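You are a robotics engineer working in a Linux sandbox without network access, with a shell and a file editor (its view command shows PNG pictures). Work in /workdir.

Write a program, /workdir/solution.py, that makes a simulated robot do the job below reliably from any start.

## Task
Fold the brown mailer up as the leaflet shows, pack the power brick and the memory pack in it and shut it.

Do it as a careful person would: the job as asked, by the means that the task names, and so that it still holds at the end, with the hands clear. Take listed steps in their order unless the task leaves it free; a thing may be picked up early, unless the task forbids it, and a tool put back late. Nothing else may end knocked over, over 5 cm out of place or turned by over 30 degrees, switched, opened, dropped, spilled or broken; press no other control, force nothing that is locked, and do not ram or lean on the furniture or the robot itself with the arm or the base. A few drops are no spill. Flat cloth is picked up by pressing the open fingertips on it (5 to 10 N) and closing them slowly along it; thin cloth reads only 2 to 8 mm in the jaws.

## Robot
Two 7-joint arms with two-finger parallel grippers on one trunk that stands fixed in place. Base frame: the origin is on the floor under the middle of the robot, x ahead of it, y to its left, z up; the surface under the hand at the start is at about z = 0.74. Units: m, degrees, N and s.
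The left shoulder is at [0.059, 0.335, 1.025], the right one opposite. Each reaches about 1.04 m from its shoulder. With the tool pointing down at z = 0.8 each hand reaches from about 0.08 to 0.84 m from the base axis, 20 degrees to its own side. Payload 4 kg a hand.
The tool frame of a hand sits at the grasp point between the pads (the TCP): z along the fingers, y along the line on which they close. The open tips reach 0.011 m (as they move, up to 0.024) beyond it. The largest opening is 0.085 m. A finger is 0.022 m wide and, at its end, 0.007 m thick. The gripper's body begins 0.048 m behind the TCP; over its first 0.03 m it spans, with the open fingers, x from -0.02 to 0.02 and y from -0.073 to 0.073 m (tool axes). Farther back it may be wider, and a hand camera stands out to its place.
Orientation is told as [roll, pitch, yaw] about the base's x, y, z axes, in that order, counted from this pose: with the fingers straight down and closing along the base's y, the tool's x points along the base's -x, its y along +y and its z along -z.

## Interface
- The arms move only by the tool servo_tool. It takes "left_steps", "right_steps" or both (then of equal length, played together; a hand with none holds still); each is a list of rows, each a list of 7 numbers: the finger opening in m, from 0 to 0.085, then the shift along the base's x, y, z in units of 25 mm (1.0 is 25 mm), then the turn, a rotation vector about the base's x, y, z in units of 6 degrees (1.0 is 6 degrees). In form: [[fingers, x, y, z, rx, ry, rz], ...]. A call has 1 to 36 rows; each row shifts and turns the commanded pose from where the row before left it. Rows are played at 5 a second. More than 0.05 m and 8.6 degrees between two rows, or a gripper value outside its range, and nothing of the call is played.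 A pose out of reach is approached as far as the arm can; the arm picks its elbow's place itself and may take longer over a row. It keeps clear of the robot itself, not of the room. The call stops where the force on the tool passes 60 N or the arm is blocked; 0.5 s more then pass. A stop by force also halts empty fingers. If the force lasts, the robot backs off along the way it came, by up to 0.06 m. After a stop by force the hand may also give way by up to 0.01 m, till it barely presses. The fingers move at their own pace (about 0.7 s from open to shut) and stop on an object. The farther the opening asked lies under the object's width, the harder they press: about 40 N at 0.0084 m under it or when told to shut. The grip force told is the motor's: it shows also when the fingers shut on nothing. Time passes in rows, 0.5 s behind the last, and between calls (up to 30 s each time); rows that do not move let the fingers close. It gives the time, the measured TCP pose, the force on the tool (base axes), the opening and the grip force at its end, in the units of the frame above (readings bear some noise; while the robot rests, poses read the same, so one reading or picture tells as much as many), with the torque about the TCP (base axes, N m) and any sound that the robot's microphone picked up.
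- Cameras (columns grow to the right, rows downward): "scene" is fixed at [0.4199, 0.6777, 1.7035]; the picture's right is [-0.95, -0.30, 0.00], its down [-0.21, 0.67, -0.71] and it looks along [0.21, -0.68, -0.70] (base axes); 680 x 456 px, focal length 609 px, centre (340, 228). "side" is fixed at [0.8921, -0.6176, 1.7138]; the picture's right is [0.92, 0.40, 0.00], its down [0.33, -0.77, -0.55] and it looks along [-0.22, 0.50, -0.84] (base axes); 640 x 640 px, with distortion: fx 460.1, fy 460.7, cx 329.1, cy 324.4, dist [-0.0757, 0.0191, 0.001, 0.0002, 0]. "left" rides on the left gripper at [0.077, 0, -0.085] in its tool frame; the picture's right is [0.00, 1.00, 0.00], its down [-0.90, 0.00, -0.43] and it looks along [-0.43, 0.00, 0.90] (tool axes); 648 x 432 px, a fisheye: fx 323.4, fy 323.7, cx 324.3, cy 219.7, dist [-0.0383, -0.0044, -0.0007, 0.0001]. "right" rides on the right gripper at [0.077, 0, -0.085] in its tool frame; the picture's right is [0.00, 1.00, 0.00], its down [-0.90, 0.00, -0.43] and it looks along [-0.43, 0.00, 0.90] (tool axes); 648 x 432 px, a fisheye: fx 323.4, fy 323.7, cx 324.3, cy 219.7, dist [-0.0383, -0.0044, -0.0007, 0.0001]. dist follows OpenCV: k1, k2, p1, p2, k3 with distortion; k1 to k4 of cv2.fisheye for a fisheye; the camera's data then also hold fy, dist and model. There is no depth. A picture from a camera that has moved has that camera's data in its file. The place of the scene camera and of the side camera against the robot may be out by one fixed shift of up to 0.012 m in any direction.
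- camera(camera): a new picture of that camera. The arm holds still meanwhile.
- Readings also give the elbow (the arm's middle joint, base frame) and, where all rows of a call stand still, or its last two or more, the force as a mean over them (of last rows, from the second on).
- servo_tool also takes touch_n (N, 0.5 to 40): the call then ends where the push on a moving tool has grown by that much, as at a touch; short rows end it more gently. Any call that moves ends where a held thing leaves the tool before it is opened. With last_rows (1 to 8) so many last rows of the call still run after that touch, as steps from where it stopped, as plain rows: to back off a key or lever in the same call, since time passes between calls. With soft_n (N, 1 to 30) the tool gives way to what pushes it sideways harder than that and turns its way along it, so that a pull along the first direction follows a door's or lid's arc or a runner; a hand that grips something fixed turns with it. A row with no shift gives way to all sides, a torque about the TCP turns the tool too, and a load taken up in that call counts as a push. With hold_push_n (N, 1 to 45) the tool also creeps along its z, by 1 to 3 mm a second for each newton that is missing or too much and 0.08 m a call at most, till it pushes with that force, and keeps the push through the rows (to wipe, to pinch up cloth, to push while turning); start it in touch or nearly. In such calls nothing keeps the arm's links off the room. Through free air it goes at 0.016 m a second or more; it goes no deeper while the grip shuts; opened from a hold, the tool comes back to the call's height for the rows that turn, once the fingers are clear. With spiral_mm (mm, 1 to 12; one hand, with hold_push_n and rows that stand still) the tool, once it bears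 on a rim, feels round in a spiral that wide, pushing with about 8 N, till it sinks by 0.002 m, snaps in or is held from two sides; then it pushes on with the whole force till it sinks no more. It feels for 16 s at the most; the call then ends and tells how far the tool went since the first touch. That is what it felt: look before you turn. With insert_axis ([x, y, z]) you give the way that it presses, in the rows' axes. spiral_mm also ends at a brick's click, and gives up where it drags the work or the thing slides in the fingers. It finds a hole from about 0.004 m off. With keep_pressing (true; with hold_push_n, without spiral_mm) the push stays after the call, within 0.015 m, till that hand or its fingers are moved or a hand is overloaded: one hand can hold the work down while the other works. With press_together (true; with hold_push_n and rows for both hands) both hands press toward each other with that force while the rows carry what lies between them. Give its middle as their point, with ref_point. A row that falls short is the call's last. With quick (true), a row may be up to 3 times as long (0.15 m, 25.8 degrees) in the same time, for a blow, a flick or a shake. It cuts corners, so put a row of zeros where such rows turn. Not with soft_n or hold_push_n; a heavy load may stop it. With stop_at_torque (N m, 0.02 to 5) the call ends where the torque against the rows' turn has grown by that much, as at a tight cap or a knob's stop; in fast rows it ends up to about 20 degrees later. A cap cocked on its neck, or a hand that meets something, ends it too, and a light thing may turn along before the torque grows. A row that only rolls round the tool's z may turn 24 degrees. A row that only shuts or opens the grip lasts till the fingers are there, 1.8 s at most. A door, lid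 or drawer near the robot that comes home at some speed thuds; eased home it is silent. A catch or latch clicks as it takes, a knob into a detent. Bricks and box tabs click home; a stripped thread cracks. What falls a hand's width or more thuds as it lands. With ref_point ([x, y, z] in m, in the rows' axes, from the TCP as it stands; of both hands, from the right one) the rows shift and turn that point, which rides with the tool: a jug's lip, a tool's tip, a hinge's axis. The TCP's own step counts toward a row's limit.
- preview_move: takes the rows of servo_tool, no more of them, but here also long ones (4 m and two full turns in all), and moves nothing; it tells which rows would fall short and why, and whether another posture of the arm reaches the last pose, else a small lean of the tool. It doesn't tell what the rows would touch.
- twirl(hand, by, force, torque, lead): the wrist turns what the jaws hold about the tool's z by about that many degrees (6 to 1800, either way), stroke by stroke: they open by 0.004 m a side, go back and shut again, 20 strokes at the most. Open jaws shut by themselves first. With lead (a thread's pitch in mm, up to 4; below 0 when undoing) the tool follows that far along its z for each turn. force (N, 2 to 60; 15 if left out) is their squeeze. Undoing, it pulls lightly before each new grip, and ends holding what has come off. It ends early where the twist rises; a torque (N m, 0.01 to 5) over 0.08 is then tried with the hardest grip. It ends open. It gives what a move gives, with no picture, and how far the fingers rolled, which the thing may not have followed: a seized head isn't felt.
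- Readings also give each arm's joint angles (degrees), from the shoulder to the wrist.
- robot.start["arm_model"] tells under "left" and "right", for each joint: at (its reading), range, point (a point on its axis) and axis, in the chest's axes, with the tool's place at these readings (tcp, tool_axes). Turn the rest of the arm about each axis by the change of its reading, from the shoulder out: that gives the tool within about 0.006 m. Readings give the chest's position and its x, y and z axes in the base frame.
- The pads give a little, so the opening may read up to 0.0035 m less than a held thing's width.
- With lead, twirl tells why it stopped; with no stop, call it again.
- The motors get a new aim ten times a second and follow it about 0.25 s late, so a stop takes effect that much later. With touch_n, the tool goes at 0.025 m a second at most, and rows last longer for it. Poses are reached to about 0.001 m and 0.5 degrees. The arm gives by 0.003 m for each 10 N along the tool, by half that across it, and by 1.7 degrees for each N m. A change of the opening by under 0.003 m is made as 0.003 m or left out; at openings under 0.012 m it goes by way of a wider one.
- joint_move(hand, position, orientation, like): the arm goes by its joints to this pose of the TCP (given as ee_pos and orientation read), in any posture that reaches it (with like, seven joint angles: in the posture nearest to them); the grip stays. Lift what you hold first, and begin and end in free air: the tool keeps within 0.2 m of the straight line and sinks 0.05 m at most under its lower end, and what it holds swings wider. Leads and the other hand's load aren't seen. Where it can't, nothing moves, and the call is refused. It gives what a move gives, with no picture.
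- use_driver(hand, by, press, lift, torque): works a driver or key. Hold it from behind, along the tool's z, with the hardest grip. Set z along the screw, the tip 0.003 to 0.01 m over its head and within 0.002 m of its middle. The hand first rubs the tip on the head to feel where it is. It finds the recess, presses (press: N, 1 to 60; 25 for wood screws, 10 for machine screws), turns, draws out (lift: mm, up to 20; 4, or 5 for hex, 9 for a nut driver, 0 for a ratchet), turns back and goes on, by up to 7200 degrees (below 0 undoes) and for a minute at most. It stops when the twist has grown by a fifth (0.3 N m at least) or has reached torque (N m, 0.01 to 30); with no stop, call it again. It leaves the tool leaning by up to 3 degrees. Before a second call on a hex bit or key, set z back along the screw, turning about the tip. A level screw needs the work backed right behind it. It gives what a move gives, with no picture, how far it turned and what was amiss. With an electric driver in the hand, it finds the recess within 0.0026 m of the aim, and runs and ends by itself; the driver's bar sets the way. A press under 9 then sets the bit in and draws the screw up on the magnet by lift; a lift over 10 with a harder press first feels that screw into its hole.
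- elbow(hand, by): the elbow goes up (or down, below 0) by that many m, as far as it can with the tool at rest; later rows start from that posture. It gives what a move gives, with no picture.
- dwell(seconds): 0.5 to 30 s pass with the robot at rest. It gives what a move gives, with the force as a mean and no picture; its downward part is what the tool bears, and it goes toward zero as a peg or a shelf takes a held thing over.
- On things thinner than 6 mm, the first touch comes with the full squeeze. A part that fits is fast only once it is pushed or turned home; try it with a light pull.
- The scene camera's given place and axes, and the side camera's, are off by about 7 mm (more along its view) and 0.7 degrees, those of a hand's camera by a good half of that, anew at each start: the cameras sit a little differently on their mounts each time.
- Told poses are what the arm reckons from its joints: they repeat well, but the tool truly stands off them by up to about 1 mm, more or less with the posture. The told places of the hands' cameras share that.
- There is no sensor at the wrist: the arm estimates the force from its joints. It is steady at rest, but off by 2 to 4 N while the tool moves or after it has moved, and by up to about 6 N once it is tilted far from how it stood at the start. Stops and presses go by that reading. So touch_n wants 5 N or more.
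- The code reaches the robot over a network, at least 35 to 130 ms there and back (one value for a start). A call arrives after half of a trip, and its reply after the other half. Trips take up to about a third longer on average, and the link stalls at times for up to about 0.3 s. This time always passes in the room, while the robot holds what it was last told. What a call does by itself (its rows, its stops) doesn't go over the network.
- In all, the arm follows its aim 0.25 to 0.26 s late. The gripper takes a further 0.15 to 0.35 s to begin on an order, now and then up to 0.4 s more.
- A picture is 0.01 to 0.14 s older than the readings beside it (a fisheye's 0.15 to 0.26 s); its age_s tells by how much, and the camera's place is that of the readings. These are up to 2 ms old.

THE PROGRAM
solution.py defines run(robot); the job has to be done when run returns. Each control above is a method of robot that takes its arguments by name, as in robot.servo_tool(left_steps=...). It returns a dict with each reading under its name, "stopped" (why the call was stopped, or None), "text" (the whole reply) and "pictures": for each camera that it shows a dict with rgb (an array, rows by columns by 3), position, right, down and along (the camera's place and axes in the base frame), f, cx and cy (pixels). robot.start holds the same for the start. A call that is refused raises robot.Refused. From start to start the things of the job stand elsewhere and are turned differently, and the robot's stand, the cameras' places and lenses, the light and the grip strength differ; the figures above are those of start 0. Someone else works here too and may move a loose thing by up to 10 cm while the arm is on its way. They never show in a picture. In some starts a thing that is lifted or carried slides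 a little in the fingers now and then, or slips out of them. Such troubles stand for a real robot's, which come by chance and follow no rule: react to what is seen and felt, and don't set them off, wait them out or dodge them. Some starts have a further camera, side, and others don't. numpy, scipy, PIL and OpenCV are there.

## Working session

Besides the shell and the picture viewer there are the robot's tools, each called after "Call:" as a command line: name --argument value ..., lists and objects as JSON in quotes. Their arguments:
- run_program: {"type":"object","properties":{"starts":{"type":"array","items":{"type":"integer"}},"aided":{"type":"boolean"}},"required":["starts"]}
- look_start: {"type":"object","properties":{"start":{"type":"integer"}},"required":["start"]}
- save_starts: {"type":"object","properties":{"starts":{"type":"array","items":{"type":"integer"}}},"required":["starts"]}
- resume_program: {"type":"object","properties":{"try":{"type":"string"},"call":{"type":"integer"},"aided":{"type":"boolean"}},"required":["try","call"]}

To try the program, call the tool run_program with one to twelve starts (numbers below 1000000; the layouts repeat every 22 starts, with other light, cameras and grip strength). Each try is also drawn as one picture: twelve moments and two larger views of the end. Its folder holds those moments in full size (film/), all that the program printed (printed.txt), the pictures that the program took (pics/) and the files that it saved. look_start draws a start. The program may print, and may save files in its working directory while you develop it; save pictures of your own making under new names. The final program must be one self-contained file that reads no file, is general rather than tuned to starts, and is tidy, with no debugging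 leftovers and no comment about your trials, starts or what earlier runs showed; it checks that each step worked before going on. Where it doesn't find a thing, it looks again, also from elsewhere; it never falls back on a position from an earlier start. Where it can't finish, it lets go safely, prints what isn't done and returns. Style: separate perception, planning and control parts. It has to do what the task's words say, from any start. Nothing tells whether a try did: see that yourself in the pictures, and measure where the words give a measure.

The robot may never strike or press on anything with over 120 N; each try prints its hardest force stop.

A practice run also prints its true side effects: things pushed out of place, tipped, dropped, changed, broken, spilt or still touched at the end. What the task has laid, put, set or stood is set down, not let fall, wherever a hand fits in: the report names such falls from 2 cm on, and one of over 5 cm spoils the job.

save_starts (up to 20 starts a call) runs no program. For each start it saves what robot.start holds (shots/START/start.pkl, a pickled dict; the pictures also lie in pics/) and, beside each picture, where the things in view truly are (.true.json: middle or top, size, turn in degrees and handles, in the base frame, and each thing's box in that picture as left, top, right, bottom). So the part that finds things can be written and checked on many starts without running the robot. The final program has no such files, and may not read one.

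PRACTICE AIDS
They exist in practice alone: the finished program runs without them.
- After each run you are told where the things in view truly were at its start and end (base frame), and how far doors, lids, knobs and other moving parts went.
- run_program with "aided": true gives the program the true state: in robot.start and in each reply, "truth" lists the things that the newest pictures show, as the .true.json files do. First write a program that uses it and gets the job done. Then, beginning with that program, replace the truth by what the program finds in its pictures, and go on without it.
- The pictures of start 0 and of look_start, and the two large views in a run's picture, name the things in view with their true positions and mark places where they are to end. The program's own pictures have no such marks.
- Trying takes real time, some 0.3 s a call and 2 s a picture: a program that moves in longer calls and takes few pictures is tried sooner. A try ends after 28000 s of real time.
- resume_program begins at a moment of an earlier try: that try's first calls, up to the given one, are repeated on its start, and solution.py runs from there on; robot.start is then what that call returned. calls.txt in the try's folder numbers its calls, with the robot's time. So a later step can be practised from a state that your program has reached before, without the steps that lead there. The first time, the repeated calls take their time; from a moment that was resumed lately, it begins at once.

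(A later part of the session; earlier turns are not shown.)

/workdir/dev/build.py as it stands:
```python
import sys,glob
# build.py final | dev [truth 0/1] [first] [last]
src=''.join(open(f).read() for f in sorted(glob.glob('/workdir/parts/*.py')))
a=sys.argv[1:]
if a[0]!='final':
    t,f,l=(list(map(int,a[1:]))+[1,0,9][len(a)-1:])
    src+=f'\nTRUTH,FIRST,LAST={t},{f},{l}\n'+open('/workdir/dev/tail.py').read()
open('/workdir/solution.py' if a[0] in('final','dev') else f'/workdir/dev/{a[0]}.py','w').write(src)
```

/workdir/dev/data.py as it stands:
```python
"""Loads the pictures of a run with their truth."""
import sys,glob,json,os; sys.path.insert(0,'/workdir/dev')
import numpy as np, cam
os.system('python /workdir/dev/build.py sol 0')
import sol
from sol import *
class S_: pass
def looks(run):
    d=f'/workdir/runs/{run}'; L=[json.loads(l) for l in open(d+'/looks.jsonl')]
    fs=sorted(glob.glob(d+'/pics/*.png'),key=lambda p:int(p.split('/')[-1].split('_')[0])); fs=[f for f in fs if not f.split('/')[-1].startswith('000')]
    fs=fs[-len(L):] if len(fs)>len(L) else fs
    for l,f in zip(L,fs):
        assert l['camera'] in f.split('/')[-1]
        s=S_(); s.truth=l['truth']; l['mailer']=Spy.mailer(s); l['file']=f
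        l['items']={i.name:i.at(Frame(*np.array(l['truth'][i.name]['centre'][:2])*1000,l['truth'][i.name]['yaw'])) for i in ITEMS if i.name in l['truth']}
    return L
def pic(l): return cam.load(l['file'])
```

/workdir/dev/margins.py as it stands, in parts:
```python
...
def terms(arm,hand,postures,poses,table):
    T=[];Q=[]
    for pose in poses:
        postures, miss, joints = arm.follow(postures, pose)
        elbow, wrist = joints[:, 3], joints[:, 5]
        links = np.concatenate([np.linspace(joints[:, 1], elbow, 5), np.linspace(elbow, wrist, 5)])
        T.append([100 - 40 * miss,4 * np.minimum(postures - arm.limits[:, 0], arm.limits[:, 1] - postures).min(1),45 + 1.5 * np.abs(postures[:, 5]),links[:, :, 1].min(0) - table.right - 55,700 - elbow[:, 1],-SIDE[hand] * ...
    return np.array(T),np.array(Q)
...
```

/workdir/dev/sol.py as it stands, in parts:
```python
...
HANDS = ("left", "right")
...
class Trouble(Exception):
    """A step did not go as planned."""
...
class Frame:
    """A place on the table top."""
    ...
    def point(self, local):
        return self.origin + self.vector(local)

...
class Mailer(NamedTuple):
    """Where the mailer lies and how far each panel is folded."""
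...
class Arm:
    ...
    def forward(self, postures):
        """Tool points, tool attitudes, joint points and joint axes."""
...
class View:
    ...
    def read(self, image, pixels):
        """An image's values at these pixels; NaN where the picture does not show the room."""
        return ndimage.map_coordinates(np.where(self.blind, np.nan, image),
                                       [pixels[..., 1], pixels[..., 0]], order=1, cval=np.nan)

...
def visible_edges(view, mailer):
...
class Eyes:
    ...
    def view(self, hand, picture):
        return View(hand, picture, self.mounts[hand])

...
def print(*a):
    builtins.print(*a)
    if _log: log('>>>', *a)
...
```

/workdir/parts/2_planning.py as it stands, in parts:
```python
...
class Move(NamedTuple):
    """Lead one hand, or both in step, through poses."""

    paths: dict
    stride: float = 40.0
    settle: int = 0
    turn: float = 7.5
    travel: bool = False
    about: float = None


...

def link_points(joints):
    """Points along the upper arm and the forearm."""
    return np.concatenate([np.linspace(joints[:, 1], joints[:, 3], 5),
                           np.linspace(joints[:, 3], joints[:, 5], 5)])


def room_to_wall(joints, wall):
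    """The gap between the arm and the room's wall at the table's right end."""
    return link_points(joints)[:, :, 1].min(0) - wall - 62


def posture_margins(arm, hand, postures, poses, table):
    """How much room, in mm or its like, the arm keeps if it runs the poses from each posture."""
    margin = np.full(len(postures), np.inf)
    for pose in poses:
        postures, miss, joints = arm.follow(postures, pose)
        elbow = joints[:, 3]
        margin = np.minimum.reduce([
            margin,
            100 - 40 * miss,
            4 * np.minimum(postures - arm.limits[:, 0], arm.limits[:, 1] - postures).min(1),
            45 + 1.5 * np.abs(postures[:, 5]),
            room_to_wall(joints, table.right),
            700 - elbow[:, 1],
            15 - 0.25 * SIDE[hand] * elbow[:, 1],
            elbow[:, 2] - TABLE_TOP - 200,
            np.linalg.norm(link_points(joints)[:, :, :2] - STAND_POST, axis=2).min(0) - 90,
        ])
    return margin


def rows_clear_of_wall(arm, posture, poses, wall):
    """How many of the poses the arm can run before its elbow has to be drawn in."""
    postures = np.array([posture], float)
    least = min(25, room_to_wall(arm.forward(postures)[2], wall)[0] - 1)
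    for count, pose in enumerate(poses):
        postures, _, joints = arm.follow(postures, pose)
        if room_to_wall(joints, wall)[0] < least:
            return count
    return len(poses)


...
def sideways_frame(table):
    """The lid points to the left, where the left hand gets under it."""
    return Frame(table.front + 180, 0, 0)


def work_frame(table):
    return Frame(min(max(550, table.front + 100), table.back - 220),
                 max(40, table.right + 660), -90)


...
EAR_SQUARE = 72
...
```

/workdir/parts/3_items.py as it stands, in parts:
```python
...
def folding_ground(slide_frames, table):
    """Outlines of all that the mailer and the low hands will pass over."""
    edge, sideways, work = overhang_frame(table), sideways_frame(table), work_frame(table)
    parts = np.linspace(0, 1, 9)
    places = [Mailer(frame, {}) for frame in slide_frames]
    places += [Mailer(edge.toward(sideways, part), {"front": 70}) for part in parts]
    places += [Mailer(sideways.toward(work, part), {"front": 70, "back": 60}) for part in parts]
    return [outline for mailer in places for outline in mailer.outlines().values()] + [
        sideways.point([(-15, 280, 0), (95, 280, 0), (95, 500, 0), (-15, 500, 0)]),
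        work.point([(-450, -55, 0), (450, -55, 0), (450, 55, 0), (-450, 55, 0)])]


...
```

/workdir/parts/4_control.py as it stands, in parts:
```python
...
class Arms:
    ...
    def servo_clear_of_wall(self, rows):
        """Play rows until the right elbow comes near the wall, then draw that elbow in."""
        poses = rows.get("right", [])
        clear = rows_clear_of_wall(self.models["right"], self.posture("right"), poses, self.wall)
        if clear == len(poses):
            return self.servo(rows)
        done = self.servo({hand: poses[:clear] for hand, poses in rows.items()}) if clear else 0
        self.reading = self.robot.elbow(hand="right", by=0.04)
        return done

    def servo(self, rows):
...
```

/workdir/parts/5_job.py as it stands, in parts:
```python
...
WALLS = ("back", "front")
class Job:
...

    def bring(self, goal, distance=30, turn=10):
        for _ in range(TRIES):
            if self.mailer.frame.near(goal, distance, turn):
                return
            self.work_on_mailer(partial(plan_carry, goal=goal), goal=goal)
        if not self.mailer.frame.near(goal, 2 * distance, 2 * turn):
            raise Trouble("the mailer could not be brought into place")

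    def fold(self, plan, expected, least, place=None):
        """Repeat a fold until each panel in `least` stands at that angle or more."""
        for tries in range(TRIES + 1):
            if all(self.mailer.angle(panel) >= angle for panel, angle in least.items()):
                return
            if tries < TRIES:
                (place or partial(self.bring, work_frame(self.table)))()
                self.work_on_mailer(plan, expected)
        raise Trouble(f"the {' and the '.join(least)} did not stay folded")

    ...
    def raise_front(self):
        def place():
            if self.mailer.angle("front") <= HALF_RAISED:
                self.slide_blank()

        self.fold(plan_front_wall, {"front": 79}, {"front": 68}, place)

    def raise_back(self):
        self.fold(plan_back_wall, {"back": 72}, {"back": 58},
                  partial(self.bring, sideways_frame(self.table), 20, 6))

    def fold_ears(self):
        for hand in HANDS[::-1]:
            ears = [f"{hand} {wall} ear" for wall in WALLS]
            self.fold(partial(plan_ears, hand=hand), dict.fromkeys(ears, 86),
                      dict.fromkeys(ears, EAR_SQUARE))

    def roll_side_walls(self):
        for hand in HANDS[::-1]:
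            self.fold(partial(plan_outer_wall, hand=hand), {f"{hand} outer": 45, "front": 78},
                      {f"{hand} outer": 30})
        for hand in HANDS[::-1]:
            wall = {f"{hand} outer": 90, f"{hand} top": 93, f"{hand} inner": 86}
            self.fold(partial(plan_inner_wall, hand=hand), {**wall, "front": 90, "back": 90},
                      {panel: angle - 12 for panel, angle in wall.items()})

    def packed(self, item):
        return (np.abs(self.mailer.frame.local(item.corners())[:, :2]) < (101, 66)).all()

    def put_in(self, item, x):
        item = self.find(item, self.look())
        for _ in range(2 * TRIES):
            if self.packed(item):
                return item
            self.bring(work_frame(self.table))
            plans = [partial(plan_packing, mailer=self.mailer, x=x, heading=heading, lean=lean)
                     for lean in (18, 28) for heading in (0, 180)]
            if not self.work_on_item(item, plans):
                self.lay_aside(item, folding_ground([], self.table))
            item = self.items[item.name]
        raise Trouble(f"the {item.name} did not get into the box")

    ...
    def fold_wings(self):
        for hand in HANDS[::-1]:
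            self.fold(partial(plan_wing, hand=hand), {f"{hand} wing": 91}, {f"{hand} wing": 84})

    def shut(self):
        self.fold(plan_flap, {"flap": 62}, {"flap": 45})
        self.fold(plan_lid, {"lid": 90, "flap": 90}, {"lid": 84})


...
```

```bash
cd /workdir && python - <<'EOF'
p='parts/2_planning.py'; s=open(p).read()
s=s.replace("    turn: float = 7.5\n","    turn: float = 5.5\n")
old=s[s.index("def link_points("):s.index("def posture_margins(")]
s=s.replace(old,'''def room_to_wall(points, wall):
    """The gap between the arm round these points and the wall at the table's right end."""
    return points[..., 1] - wall - 62


''')
s=s.replace('''        elbow = joints[:, 3]
''','''        elbow, wrist = joints[:, 3], joints[:, 5]
        links = np.concatenate([np.linspace(joints[:, 1], elbow, 5), np.linspace(elbow, wrist, 5)])
''')
s=s.replace("room_to_wall(joints, table.right),","room_to_wall(links, table.right).min(0),")
s=s.replace("np.linalg.norm(link_points(joints)[:, :, :2]","np.linalg.norm(links[:, :, :2]")
s=s.replace("room_to_wall(arm.forward(postures)[2], wall)[0] - 1)","room_to_wall(arm.forward(postures)[2][0, 3], wall) - 1)")
s=s.replace("if room_to_wall(joints, wall)[0] < least:","if room_to_wall(joints[0, 3], wall) < least:")
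s=s.replace('''def work_frame(table):
    return Frame(min(max(550, table.front + 100), table.back - 220),
                 max(40, table.right + 660), -90)
''','''def packing_frame(table):
    """Both hands reach the box and its standing lid."""
    return Frame(min(max(550, table.front + 100), table.back - 220), 35, -90)


def work_frame(table):
    """The right arm has room to get under the side wall."""
    frame = packing_frame(table)
    return Frame(frame.x, max(frame.y, table.right + 660), frame.yaw)
''')
open(p,'w').write(s)
p='parts/3_items.py'; s=open(p).read()
s=s.replace('''        work.point([(-450, -55, 0), (450, -55, 0), (450, 55, 0), (-450, 55, 0)])]''','''        work.point([(-450, -55, 0), (450, -55, 0), (450, 55, 0), (-450, 55, 0)])]''')
open(p,'w').write(s)
p='parts/4_control.py'; s=open(p).read()
s=s.replace('''        self.reading = self.robot.elbow(hand="right", by=0.04)
        return done
''','''        before = self.reading["right_elbow"][1]
        self.reading = self.robot.elbow(hand="right", by=0.04)
        if self.reading["right_elbow"][1] < before + 0.003:
            raise Trouble("the right arm has no room beside the wall")
        return done
''')
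open(p,'w').write(s)
p='parts/5_job.py'; s=open(p).read()
s=s.replace('''    def bring(self, goal, distance=30, turn=10):''','''    def bring(self, goal, distance=25, turn=10):''')
s=s.replace('''    def fold(self, plan, expected, least, place=None):
        """Repeat a fold until each panel in `least` stands at that angle or more."""''','''    def fold(self, plan, place, expected, least):
        """Repeat a fold until each panel in `least` stands at that angle or more."""''')
s=s.replace("(place or partial(self.bring, work_frame(self.table)))()","place()")
s=s.replace('''self.fold(plan_front_wall, {"front": 79}, {"front": 68}, place)''','''self.fold(plan_front_wall, place, {"front": 79}, {"front": 68})''')
old=s[s.index("    def raise_back(self):"):s.index("    def packed(")]
new='''    def raise_back(self):
        self.fold(plan_back_wall, partial(self.bring, sideways_frame(self.table), 20, 6),
                  {"back": 72}, {"back": 58})

    def bring_to_work(self):
        self.bring(work_frame(self.table))

    def bring_to_packing(self):
        self.bring(packing_frame(self.table), 30)

    def fold_ears(self):
        for hand in HANDS[::-1]:
            ears = [f"{hand} {wall} ear" for wall in WALLS]
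            self.fold(partial(plan_ears, hand=hand), self.bring_to_work,
                      dict.fromkeys(ears, 86), dict.fromkeys(ears, EAR_SQUARE))

    def roll_side_walls(self):
        for hand in HANDS[::-1]:
            self.fold(partial(plan_outer_wall, hand=hand), self.bring_to_work,
                      {f"{hand} outer": 45, "front": 78}, {f"{hand} outer": 30})
        for hand in HANDS[::-1]:
            wall = {f"{hand} outer": 90, f"{hand} top": 92, f"{hand} inner": 87}
            self.fold(partial(plan_inner_wall, hand=hand), self.bring_to_work,
                      {**wall, "front": 90, "back": 90},
                      {panel: angle - 12 for panel, angle in wall.items()})

'''
s=s.replace(old,new)
s=s.replace("            self.bring(work_frame(self.table))\n            plans","            self.bring_to_packing()\n            plans")
s=s.replace('''self.fold(partial(plan_wing, hand=hand), {f"{hand} wing": 91}, {f"{hand} wing": 84})''','''self.fold(partial(plan_wing, hand=hand), self.bring_to_packing,
                      {f"{hand} wing": 91}, {f"{hand} wing": 84})''')
s=s.replace('''self.fold(plan_flap, {"flap": 62}''','''self.fold(plan_flap, self.bring_to_packing, {"flap": 62}''')
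s=s.replace('''self.fold(plan_lid, {"lid": 90''','''self.fold(plan_lid, self.bring_to_packing, {"lid": 90''')
open(p,'w').write(s)
EOF
python dev/build.py sol 1 0 9; python dev/dry.py 4 0 | grep -v "^     "; grep -h "^  look" runs/054_start10/log.txt | cut -c1-150 | uniq | tail -22;  grep -h "^  look" runs/052_start[139]/log.txt runs/054*/log.txt | grep "RW=" | grep -o "[LR]W=[0-9]*\|flap=[0-9]*" | sort | uniq -c | awk '{printf "%s:%s ",$2,$1}'
```

```text
4 899s Jl | Jr | parking memory→694,-287 | stroke | Jr | front_wall(21) | Jr | back_wall(26) | Jr | Jr | outer_wall right(33) | Jr | Jr | Jr | Jl | Jr | Jr
0 850s Jl | Jr | parking brick→823,357 | stroke | Jr | Jr | Jl | Jl
  look (593.1,-0.3,-0.1) front=78
  look (592.8,-1.7,0.1) front=78 back=76
  look (550.0,58.9,-90.0) front=78 back=72
  look (549.8,58.8,-90.0) front=78 back=72
  look (550.0,59.1,-90.0) front=73 back=70 RFE=87 RBE=86
  look (550.4,59.0,-89.8) front=73 back=69 RFE=87 RBE=86
  look (550.4,58.9,-89.0) front=72 back=69 LFE=87 LBE=88 RFE=87 RBE=85
  look (551.9,60.9,-89.0) front=67 back=68 LFE=87 LBE=87 RFE=87 RBE=85
  look (551.6,62.6,-89.0) front=79 back=68 LFE=87 LBE=87 RFE=87 RBE=86 RO=46
  look (553.0,61.0,-89.0) front=79 back=68 LFE=87 LBE=88 LO=46 RFE=87 RBE=85 RO=45
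  look (552.8,61.0,-88.9) front=79 back=68 LFE=87 LBE=88 LO=46 RFE=87 RBE=85 RO=45
  look (553.0,63.0,-89.0) front=91 back=88 LFE=87 LBE=86 LO=44 RFE=90 RBE=90 RO=90 RT=92 RI=88
  look (553.2,63.0,-89.3) front=91 back=88 LFE=87 LBE=86 LO=44 RFE=90 RBE=90 RO=90 RT=92 RI=88
  look (553.0,62.7,-89.0) front=91 back=89 LFE=90 LBE=90 LO=90 LT=93 LI=86 RFE=90 RBE=90 RO=90 RT=92 RI=88
  look (553.3,62.7,-89.4) front=91 back=89 LFE=90 LBE=90 LO=90 LT=93 LI=86 RFE=90 RBE=90 RO=90 RT=92 RI=88
  look (553.0,63.0,-89.0) front=91 back=89 LFE=90 LBE=90 LO=90 LT=93 LI=86 RFE=90 RBE=90 RW=93 RO=90 RT=92 RI=88
  look (553.2,63.1,-89.4) front=91 back=89 LFE=90 LBE=90 LO=90 LT=93 LI=87 RFE=90 RBE=90 RW=93 RO=90 RT=92 RI=88
  look (553.7,63.3,-89.0) front=91 back=89 LFE=90 LBE=90 LW=92 LO=90 LT=93 LI=87 RFE=90 RBE=90 RW=93 RO=90 RT=92 RI=88
  look (553.7,63.2,-89.1) front=91 back=89 LFE=90 LBE=90 LW=92 LO=90 LT=93 LI=87 RFE=90 RBE=90 RW=93 RO=90 RT=92 RI=88
  look (554.0,63.0,-89.0) front=91 back=89 flap=61 LFE=90 LBE=90 LW=92 LO=90 LT=93 LI=87 RFE=90 RBE=90 RW=93 RO=90 RT=92 RI=88
  look (553.8,62.9,-89.4) front=91 back=89 flap=61 LFE=90 LBE=90 LW=92 LO=90 LT=93 LI=87 RFE=90 RBE=90 RW=93 RO=90 RT=92 RI=88
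  look (554.0,63.0,-89.0) front=89 back=91 lid=91 flap=88 LFE=90 LBE=90 LW=92 LO=90 LT=93 LI=87 RFE=90 RBE=90 RW=93 RO=90 RT=91 RI=89
LW=92:15 LW=93:15 LW=94:9 RW=91:14 RW=92:21 RW=93:18 flap=61:13 flap=62:6 flap=88:3 flap=89:3 
```

```bash
cd /workdir && cat > dev/finds.py <<'EOF'
import sys; sys.path.insert(0,'/workdir/dev')
from data import *
from builtins import print
def finds(run):
    L={l['n']:l for l in looks(run)}; out=[]
    for line in open(f'/workdir/runs/{run}/finds.jsonl'):
        f=json.loads(line); f['looks']=[L[n] for n in range(f['n']-f['views']+1,f['n']+1)]; f['true']=f['looks'][-1]['mailer']; f['prior']=Mailer(Frame(*f['frame']),f['angles']); f['run']=run; out.append(f)
    return out
def views_of(f):
    e=Eyes(); e.mounts={h:np.array(v) for h,v in f['mounts'].items()}
    return e,[e.view(l['camera'],pic(l)) for l in f['looks']]
def draw(f,views,mailers,scale=1,layer=None):
    ims=[]
    for l,v in zip(f['looks'],views):
        im=np.ascontiguousarray(pic(l)['rgb'][...,::-1]) if layer is None else cv2.cvtColor(np.uint8(np.clip(layer(v),0,1)*255*~v.blind),cv2.COLOR_GRAY2BGR)
        im=cv2.resize(im,None,fx=scale,fy=scale,interpolation=cv2.INTER_CUBIC)
        for m,c in zip(mailers,((0,255,0),(255,0,255),(255,255,0))):
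            for p in visible_edges(v,m).pixels: cv2.circle(im,tuple(np.rint((p+0.5)*scale-0.5).astype(int).tolist()),0 if scale<2 else 1,c,-1)
        ims.append(im)
    return ims
if __name__=='__main__':
    F=[f for f in finds(sys.argv[1]) if f['views']==2]; idx=list(map(int,sys.argv[2:]))
    if not idx: print([(i,list(map(short,f['expected']))) for i,f in enumerate(F)])
    else:
        rows=[]
        for i in idx: e,V=views_of(F[i]); rows.append(np.hstack([im[40:] for im in draw(F[i],V,[])]))
        cv2.imwrite('/workdir/view/a.png',np.vstack(rows))
EOF
python dev/finds.py 054_start0; python dev/finds.py 054_start0 7 9 17
```

```text
[(0, []), (1, []), (2, ['front']), (3, []), (4, ['back']), (5, []), (6, ['RBE', 'RFE']), (7, ['LBE', 'LFE']), (8, ['RO', 'front']), (9, ['LO', 'front']), (10, ['RO', 'RT', 'RI', 'front', 'back']), (11, ['LO', 'LT', 'LI', 'front', 'back']), (12, []), (13, []), (14, []), (15, []), (16, []), (17, ['RW']), (18, ['LW']), (19, ['flap']), (20, ['lid', 'flap'])]
```

View /workdir/view/a.png

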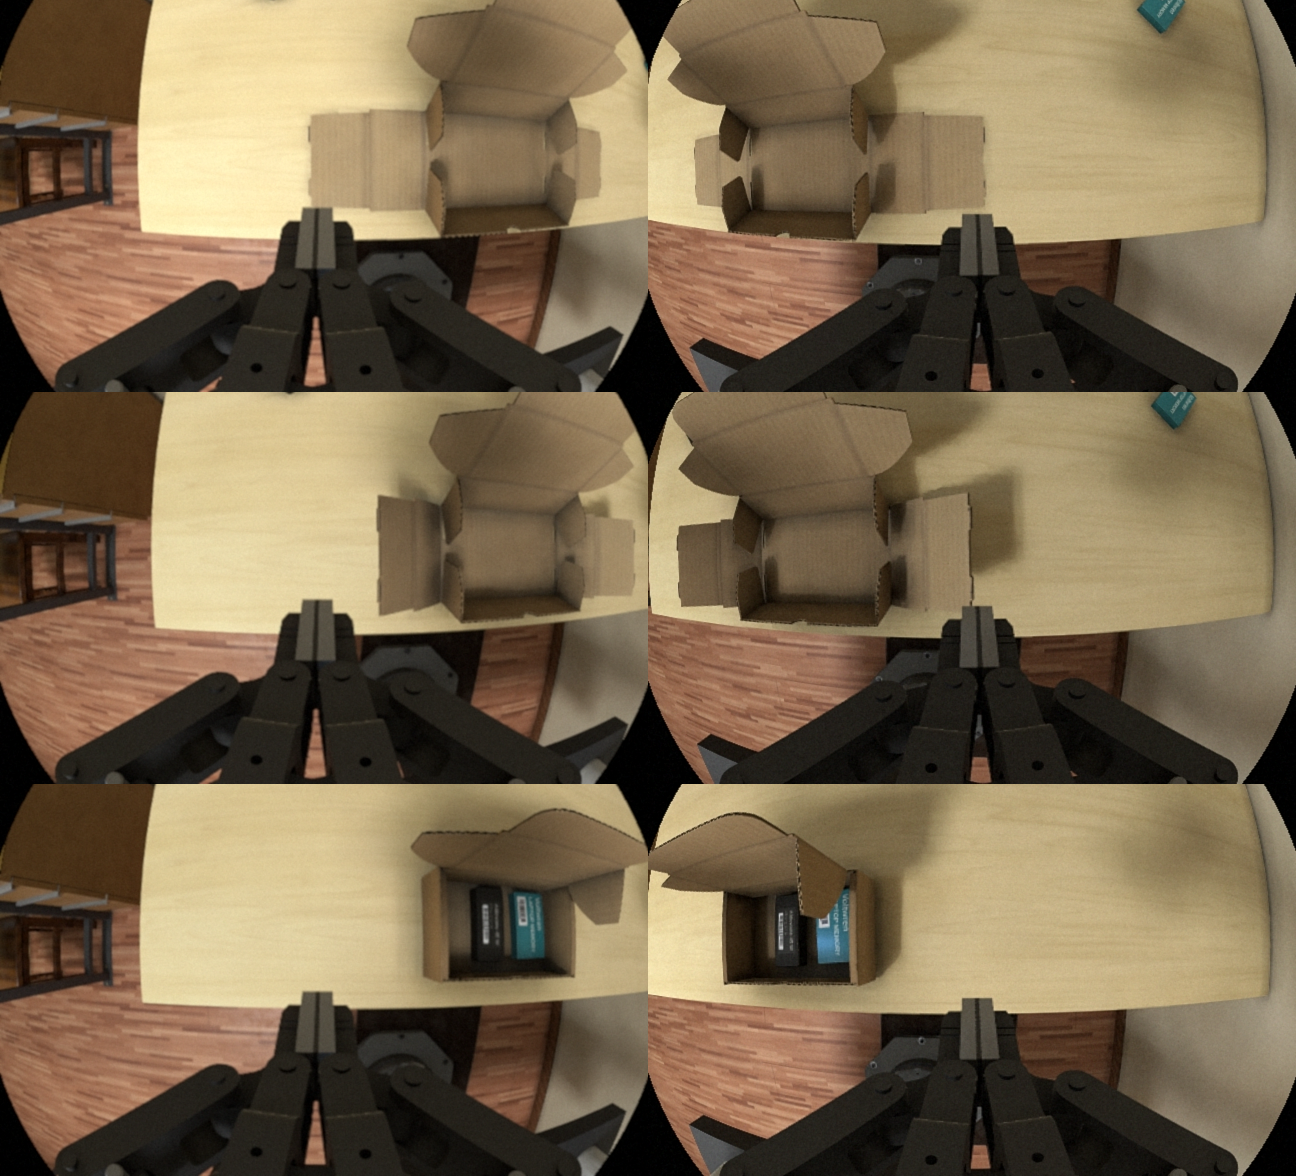

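```bash
cd /workdir && wc -l parts/* dev/*.py && cat parts/0_geometry.py
```

```text
   318 parts/0_geometry.py
   372 parts/1_perception.py
   666 parts/2_planning.py
   140 parts/3_items.py
   166 parts/4_control.py
   273 parts/5_job.py
     8 dev/build.py
    26 dev/cam.py
    17 dev/data.py
    91 dev/dry.py
    38 dev/fake.py
    27 dev/finds.py
    19 dev/geo.py
    12 dev/grid.py
    10 dev/joints.py
    42 dev/kin.py
   158 dev/lib.py
    24 dev/margins.py
    79 dev/model.py
    22 dev/mont.py
   296 dev/ops.py
   122 dev/ops_bak1.py
    26 dev/plot.py
    12 dev/sheet.py
  2053 dev/sol.py
     8 dev/summ.py
    12 dev/summary.py
    31 dev/t_null.py
    16 dev/t_survey.py
   116 dev/tail.py
  5200 total
"""Fold the brown mailer, pack the power brick and the memory pack in it and shut it.

Lengths are in millimetres and angles in degrees.  The mailer's own frame has its origin under
the middle of the bottom panel, X along the long side and Y toward the lid.

Parts: geometry (what hands and mailer look like), perception (where things are), planning
(which paths to take), control (playing them on the robot) and the job that ties them together.
"""
import re
from contextlib import suppress
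from functools import partial
from typing import NamedTuple

import cv2
import numpy as np
from scipy import ndimage
from scipy.spatial.transform import Rotation


# ======================================================================================
# Geometry
# ======================================================================================

TABLE_TOP = 740.0
CARD = 2.8
HANDS = ("left", "right")
SIDE = {"left": -1, "right": 1}
OTHER = {"left": "right", "right": "left"}
UP = np.array([0.0, 0.0, 1.0])
TOOL_DOWN = np.diag([-1.0, 1.0, -1.0])


class Trouble(Exception):
    """A step did not go as planned."""


def sin(degrees):
    return np.sin(np.radians(degrees))


def cos(degrees):
    return np.cos(np.radians(degrees))


def wrap(degrees, about=0.0):
    return (degrees - about + 180.0) % 360.0 - 180.0 + about


def bearing(vector):
    return np.degrees(np.arctan2(vector[1], vector[0]))


def rotation(vector):
    """The rotation matrix of a rotation vector given in degrees."""
    return cv2.Rodrigues(np.radians(np.asarray(vector, float)))[0]


def rotation_between(start, end):
    return Rotation.from_matrix(end @ start.T).as_rotvec(degrees=True)


def fingertip_reach(opening):
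    """How far the fingertips stand beyond the tool centre point at this opening."""
    return np.sqrt(57.5 ** 2 - (opening / 2 - 5.7) ** 2) - 33.0


class Pose(NamedTuple):
    """A hand: tool centre point, attitude and jaw opening, in the base frame."""

    point: np.ndarray
    attitude: np.ndarray
    opening: float = 0.0

    def shifted(self, vector):
        return self._replace(point=self.point + vector)

    def raised(self, height):
        return self.shifted(height * UP)

    def backed(self, distance):
        return self.shifted(-distance * self.attitude[:, 2])

    def opened(self, opening):
        return self._replace(opening=opening)


class Frame:
    """A place on the table top."""

    def __init__(self, x, y, yaw):
        self.x, self.y, self.yaw = float(x), float(y), float(yaw)
        self.origin = np.array([self.x, self.y, TABLE_TOP])
        self.axes = rotation(UP * self.yaw)

    def point(self, local):
        return self.origin + self.vector(local)

    def vector(self, local):
        return np.asarray(local, float) @ self.axes.T

    def local(self, point):
        return (np.asarray(point, float) - self.origin) @ self.axes

    def toward(self, goal, part):
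        return Frame(self.x + (goal.x - self.x) * part, self.y + (goal.y - self.y) * part,
                     self.yaw + wrap(goal.yaw - self.yaw) * part)

    def near(self, other, distance, turn):
        return (np.hypot(self.x - other.x, self.y - other.y) <= distance
                and abs(wrap(self.yaw - other.yaw)) <= turn)

    def attitude(self, heading, lean=0.0, toward=None):
        """Fingers down, the camera on the side of `heading`, the wrist leaning `toward`."""
        toward = heading if toward is None else toward
        tilt = rotation([-sin(toward) * lean, cos(toward) * lean, 0])
        return self.axes @ tilt @ rotation(UP * (heading + 180)) @ TOOL_DOWN

    def tip(self, local, attitude, opening=0.0, edge=0.0):
        """The pose that puts the fingertips' middle, or a point `edge` beside it, on `local`."""
        offset = attitude @ [edge, 0, fingertip_reach(opening)]
        return Pose(self.point(local) - offset, attitude, opening)


BASE = Frame(0, 0, 0)


def outward(hand, angle=0.0):
    """A direction in the mailer's frame, given for the right hand and mirrored for the left."""
    return 90 + SIDE[hand] * (angle - 90)


class Panel(NamedTuple):
    parent: str
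    hinge: tuple
    axis: tuple
    outline: np.ndarray


def blank_panels():
    """The panels of the flat blank, each hinged on its parent; folding up counts positive."""
    def symmetric(half):
        return half + [(-x, y) for x, y in half[::-1]]

    corner = [(62 + 25 * cos(a), 285.5 + 25 * sin(a)) for a in (0, 22.5, 45, 67.5, 90)]
    ear = [(100, 64.5), (154, 64.5), (158.2, 70), (158.2, 112.5), (133.7, 126), (100, 128.5)]
    wing = [(92.2, 131.5), (112, 138), (122, 144.5), (132, 154), (141.7, 168), (151, 182),
            (151, 220), (92.2, 241.5)]
    front = [(0, -119.4), (7, -122.3), (10, -129.4), (100, -129.4), (100, -61.4)]
    panels = {
        "bottom": (None, (0, 0), (1, 0), symmetric([(103.3, -61.4), (103.3, 61.4)])),
        "front": ("bottom", (0, -61.4), (-1, 0), symmetric(front)[:-1]),
        "back": ("bottom", (0, 61.4), (1, 0), symmetric([(100, 61.4), (100, 129.5)])),
        "lid": ("back", (0, 129.5), (1, 0), symmetric([(92.2, 129.5), (92.2, 249)])),
        "flap": ("lid", (0, 249), (1, 0), symmetric([(87, 249)] + corner)),
    }
    for hand, side in SIDE.items():
        for name, parent, hinge, outline in (
            ("front ear", "front", 100, [(x, -y) for x, y in ear]),
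            ("back ear", "back", 100, ear),
            ("wing", "lid", 92.2, wing),
            ("outer", "bottom", 103.3, [(103.3, -63), (171.3, -63), (171.3, 63), (103.3, 63)]),
            ("top", f"{hand} outer", 171.3,
             [(171.3, -59.6), (178.3, -59.6), (178.3, 59.6), (171.3, 59.6)]),
            ("inner", f"{hand} top", 178.3,
             [(178.3, -59.6), (245.3, -56.6), (245.3, 56.6), (178.3, 59.6)]),
        ):
            panels[f"{hand} {name}"] = (parent, (side * hinge, 0), (0, -side),
                                        [(side * x, y) for x, y in outline])
    return {name: Panel(parent, hinge, axis, np.array(outline, float))
            for name, (parent, hinge, axis, outline) in panels.items()}


PANELS = blank_panels()


def placement(panel, angles):
    """Rotation and shift that take a panel's middle plane from the flat blank to its place."""
    parent, hinge, axis, _ = PANELS[panel]
    if parent is None:
        return np.eye(3), UP * CARD / 2
    turn, shift = placement(parent, angles)
    fold, pivot = rotation(np.r_[axis, 0] * angles.get(panel, 0.0)), np.r_[hinge, 0]
    return turn @ fold, turn @ (pivot - fold @ pivot) + shift


def on_panel(panel, angles, x, y, z=0.0):
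    turn, shift = placement(panel, angles)
    return turn @ [x, y, z] + shift


def outer_face(panel, angles, x, y):
    """A point on the side of a panel that lay on the table, and that side's normal."""
    turn, shift = placement(panel, angles)
    return turn @ [x, y, -CARD / 2] + shift, -turn[:, 2]


class Mailer(NamedTuple):
    """Where the mailer lies and how far each panel is folded."""

    frame: Frame
    angles: dict

    def angle(self, panel):
        return self.angles.get(panel, 0.0)

    def folded(self, angles):
        return Mailer(self.frame, {**self.angles, **angles})

    def at(self, frame):
        return Mailer(frame, self.angles)

    def outlines(self):
        """Each panel's outline in the base frame."""
        outlines = {}
        for name, panel in PANELS.items():
            turn, shift = placement(name, self.angles)
            outlines[name] = self.frame.point(panel.outline @ turn[:, :2].T + shift)
        return outlines


class Item(NamedTuple):
    """A thing to be packed; `frame` is where it was last seen."""

    name: str
    colour: str
    length: float
    width: float
    height: float
    frame: Frame = None

    def at(self, frame):
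        return self._replace(frame=frame)

    def corners(self, z=0.0):
        return self.frame.point([(x * self.length / 2, y * self.width / 2, z)
                                 for x, y in ((1, 1), (-1, 1), (-1, -1), (1, -1))])


BRICK = Item("power brick", "black", 96, 42, 24)
MEMORY = Item("memory pack", "teal", 90, 52, 18)
ITEMS = (MEMORY, BRICK)


class Table(NamedTuple):
    """The free part of the table top: from its front edge to the leaflet, and end to end."""

    front: float
    back: float
    right: float
    left: float


CAMERA_PLACE = np.array([77.0, 0.0, -85.0])
SHOULDER = {hand: np.array([59.0, -335.0 * SIDE[hand], 1025.0]) for hand in HANDS}
WRIST_BEHIND = 286.0


def wrist_from_shoulder(hand, pose):
    return pose.backed(WRIST_BEHIND).point - SHOULDER[hand]


class Arm:
    """Kinematics of one arm, for many postures at once."""

    def __init__(self, model, chest, chest_axes):
        self.zero = np.array(model["at"], float)
        self.limits = np.array(model["range"], float)
        self.points = 1000 * (np.array(model["point"]) @ chest_axes + chest)
        self.axes = np.array(model["axis"]) @ chest_axes
        self.axes /= np.linalg.norm(self.axes, axis=1, keepdims=True)
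        self.cross = np.cross(np.eye(3), self.axes[:, None])
        self.tool = 1000 * (np.array(model["tcp"]) @ chest_axes + chest)
        self.attitude = (np.array(model["tool_axes"]) @ chest_axes).T

    def forward(self, postures):
        """Tool points, tool attitudes, joint points and joint axes."""
        change = (postures - self.zero)[:, :, None, None]
        turns = np.eye(3) + sin(change) * self.cross + (1 - cos(change)) * (self.cross @ self.cross)
        turn, shift = np.tile(np.eye(3), (len(postures), 1, 1)), np.zeros((len(postures), 3))
        points, axes = [], []
        for joint, (point, axis) in enumerate(zip(self.points, self.axes)):
            points.append(turn @ point + shift)
            axes.append(turn @ axis)
            turn = turn @ turns[:, joint]
            shift = points[-1] - turn @ point
        return (turn @ self.tool + shift, turn @ self.attitude,
                np.stack(points, 1), np.stack(axes, 1))

    def linearised(self, postures, pose):
        """Jacobians, what is missing to `pose` (a radian counts 300 mm), and joint points."""
        tool, attitude, points, axes = self.forward(postures)
        twist = Rotation.from_matrix(pose.attitude @ attitude.transpose(0, 2, 1)).as_rotvec()
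        jacobian = np.concatenate([np.cross(axes, tool[:, None] - points), 300 * axes], 2)
        return jacobian.transpose(0, 2, 1), np.c_[pose.point - tool, 300 * twist], points

    def follow(self, postures, pose, rounds=3):
        """The least joint motion to `pose`, as the servo takes it; also the miss and the joints."""
        for _ in range(rounds):
            jacobian, missing, _ = self.linearised(postures, pose)
            square = jacobian @ jacobian.transpose(0, 2, 1) + 100 * np.eye(6)
            step = jacobian.transpose(0, 2, 1) @ np.linalg.solve(square, missing[..., None])
            step = np.degrees(step[..., 0])
            step /= np.maximum(1, np.abs(step).max(1, keepdims=True) / 20)
            postures = np.clip(postures + step, *self.limits.T)
        _, missing, points = self.linearised(postures, pose)
        return postures, np.linalg.norm(missing, axis=1), points

    def swivels(self, posture, pose, steps=9):
        """The postures that reach `pose` with the elbow swung to either side, in order."""
        middle = self.follow(np.array([posture], float), pose, 40)[0]
        chains, ends, ways = [middle], np.repeat(middle, 2, 0), None
        for _ in range(steps):
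            idle = np.linalg.svd(self.linearised(ends, pose)[0])[2][:, -1]
            ways = idle[:1] * [[1], [-1]] if ways is None else ways
            ways = idle * np.sign(np.sum(idle * ways, 1, keepdims=True))
            ends = self.follow(ends + 18 * ways, pose, 4)[0]
            chains = [ends[:1]] + chains + [ends[1:]]
        return np.vstack(chains)
```

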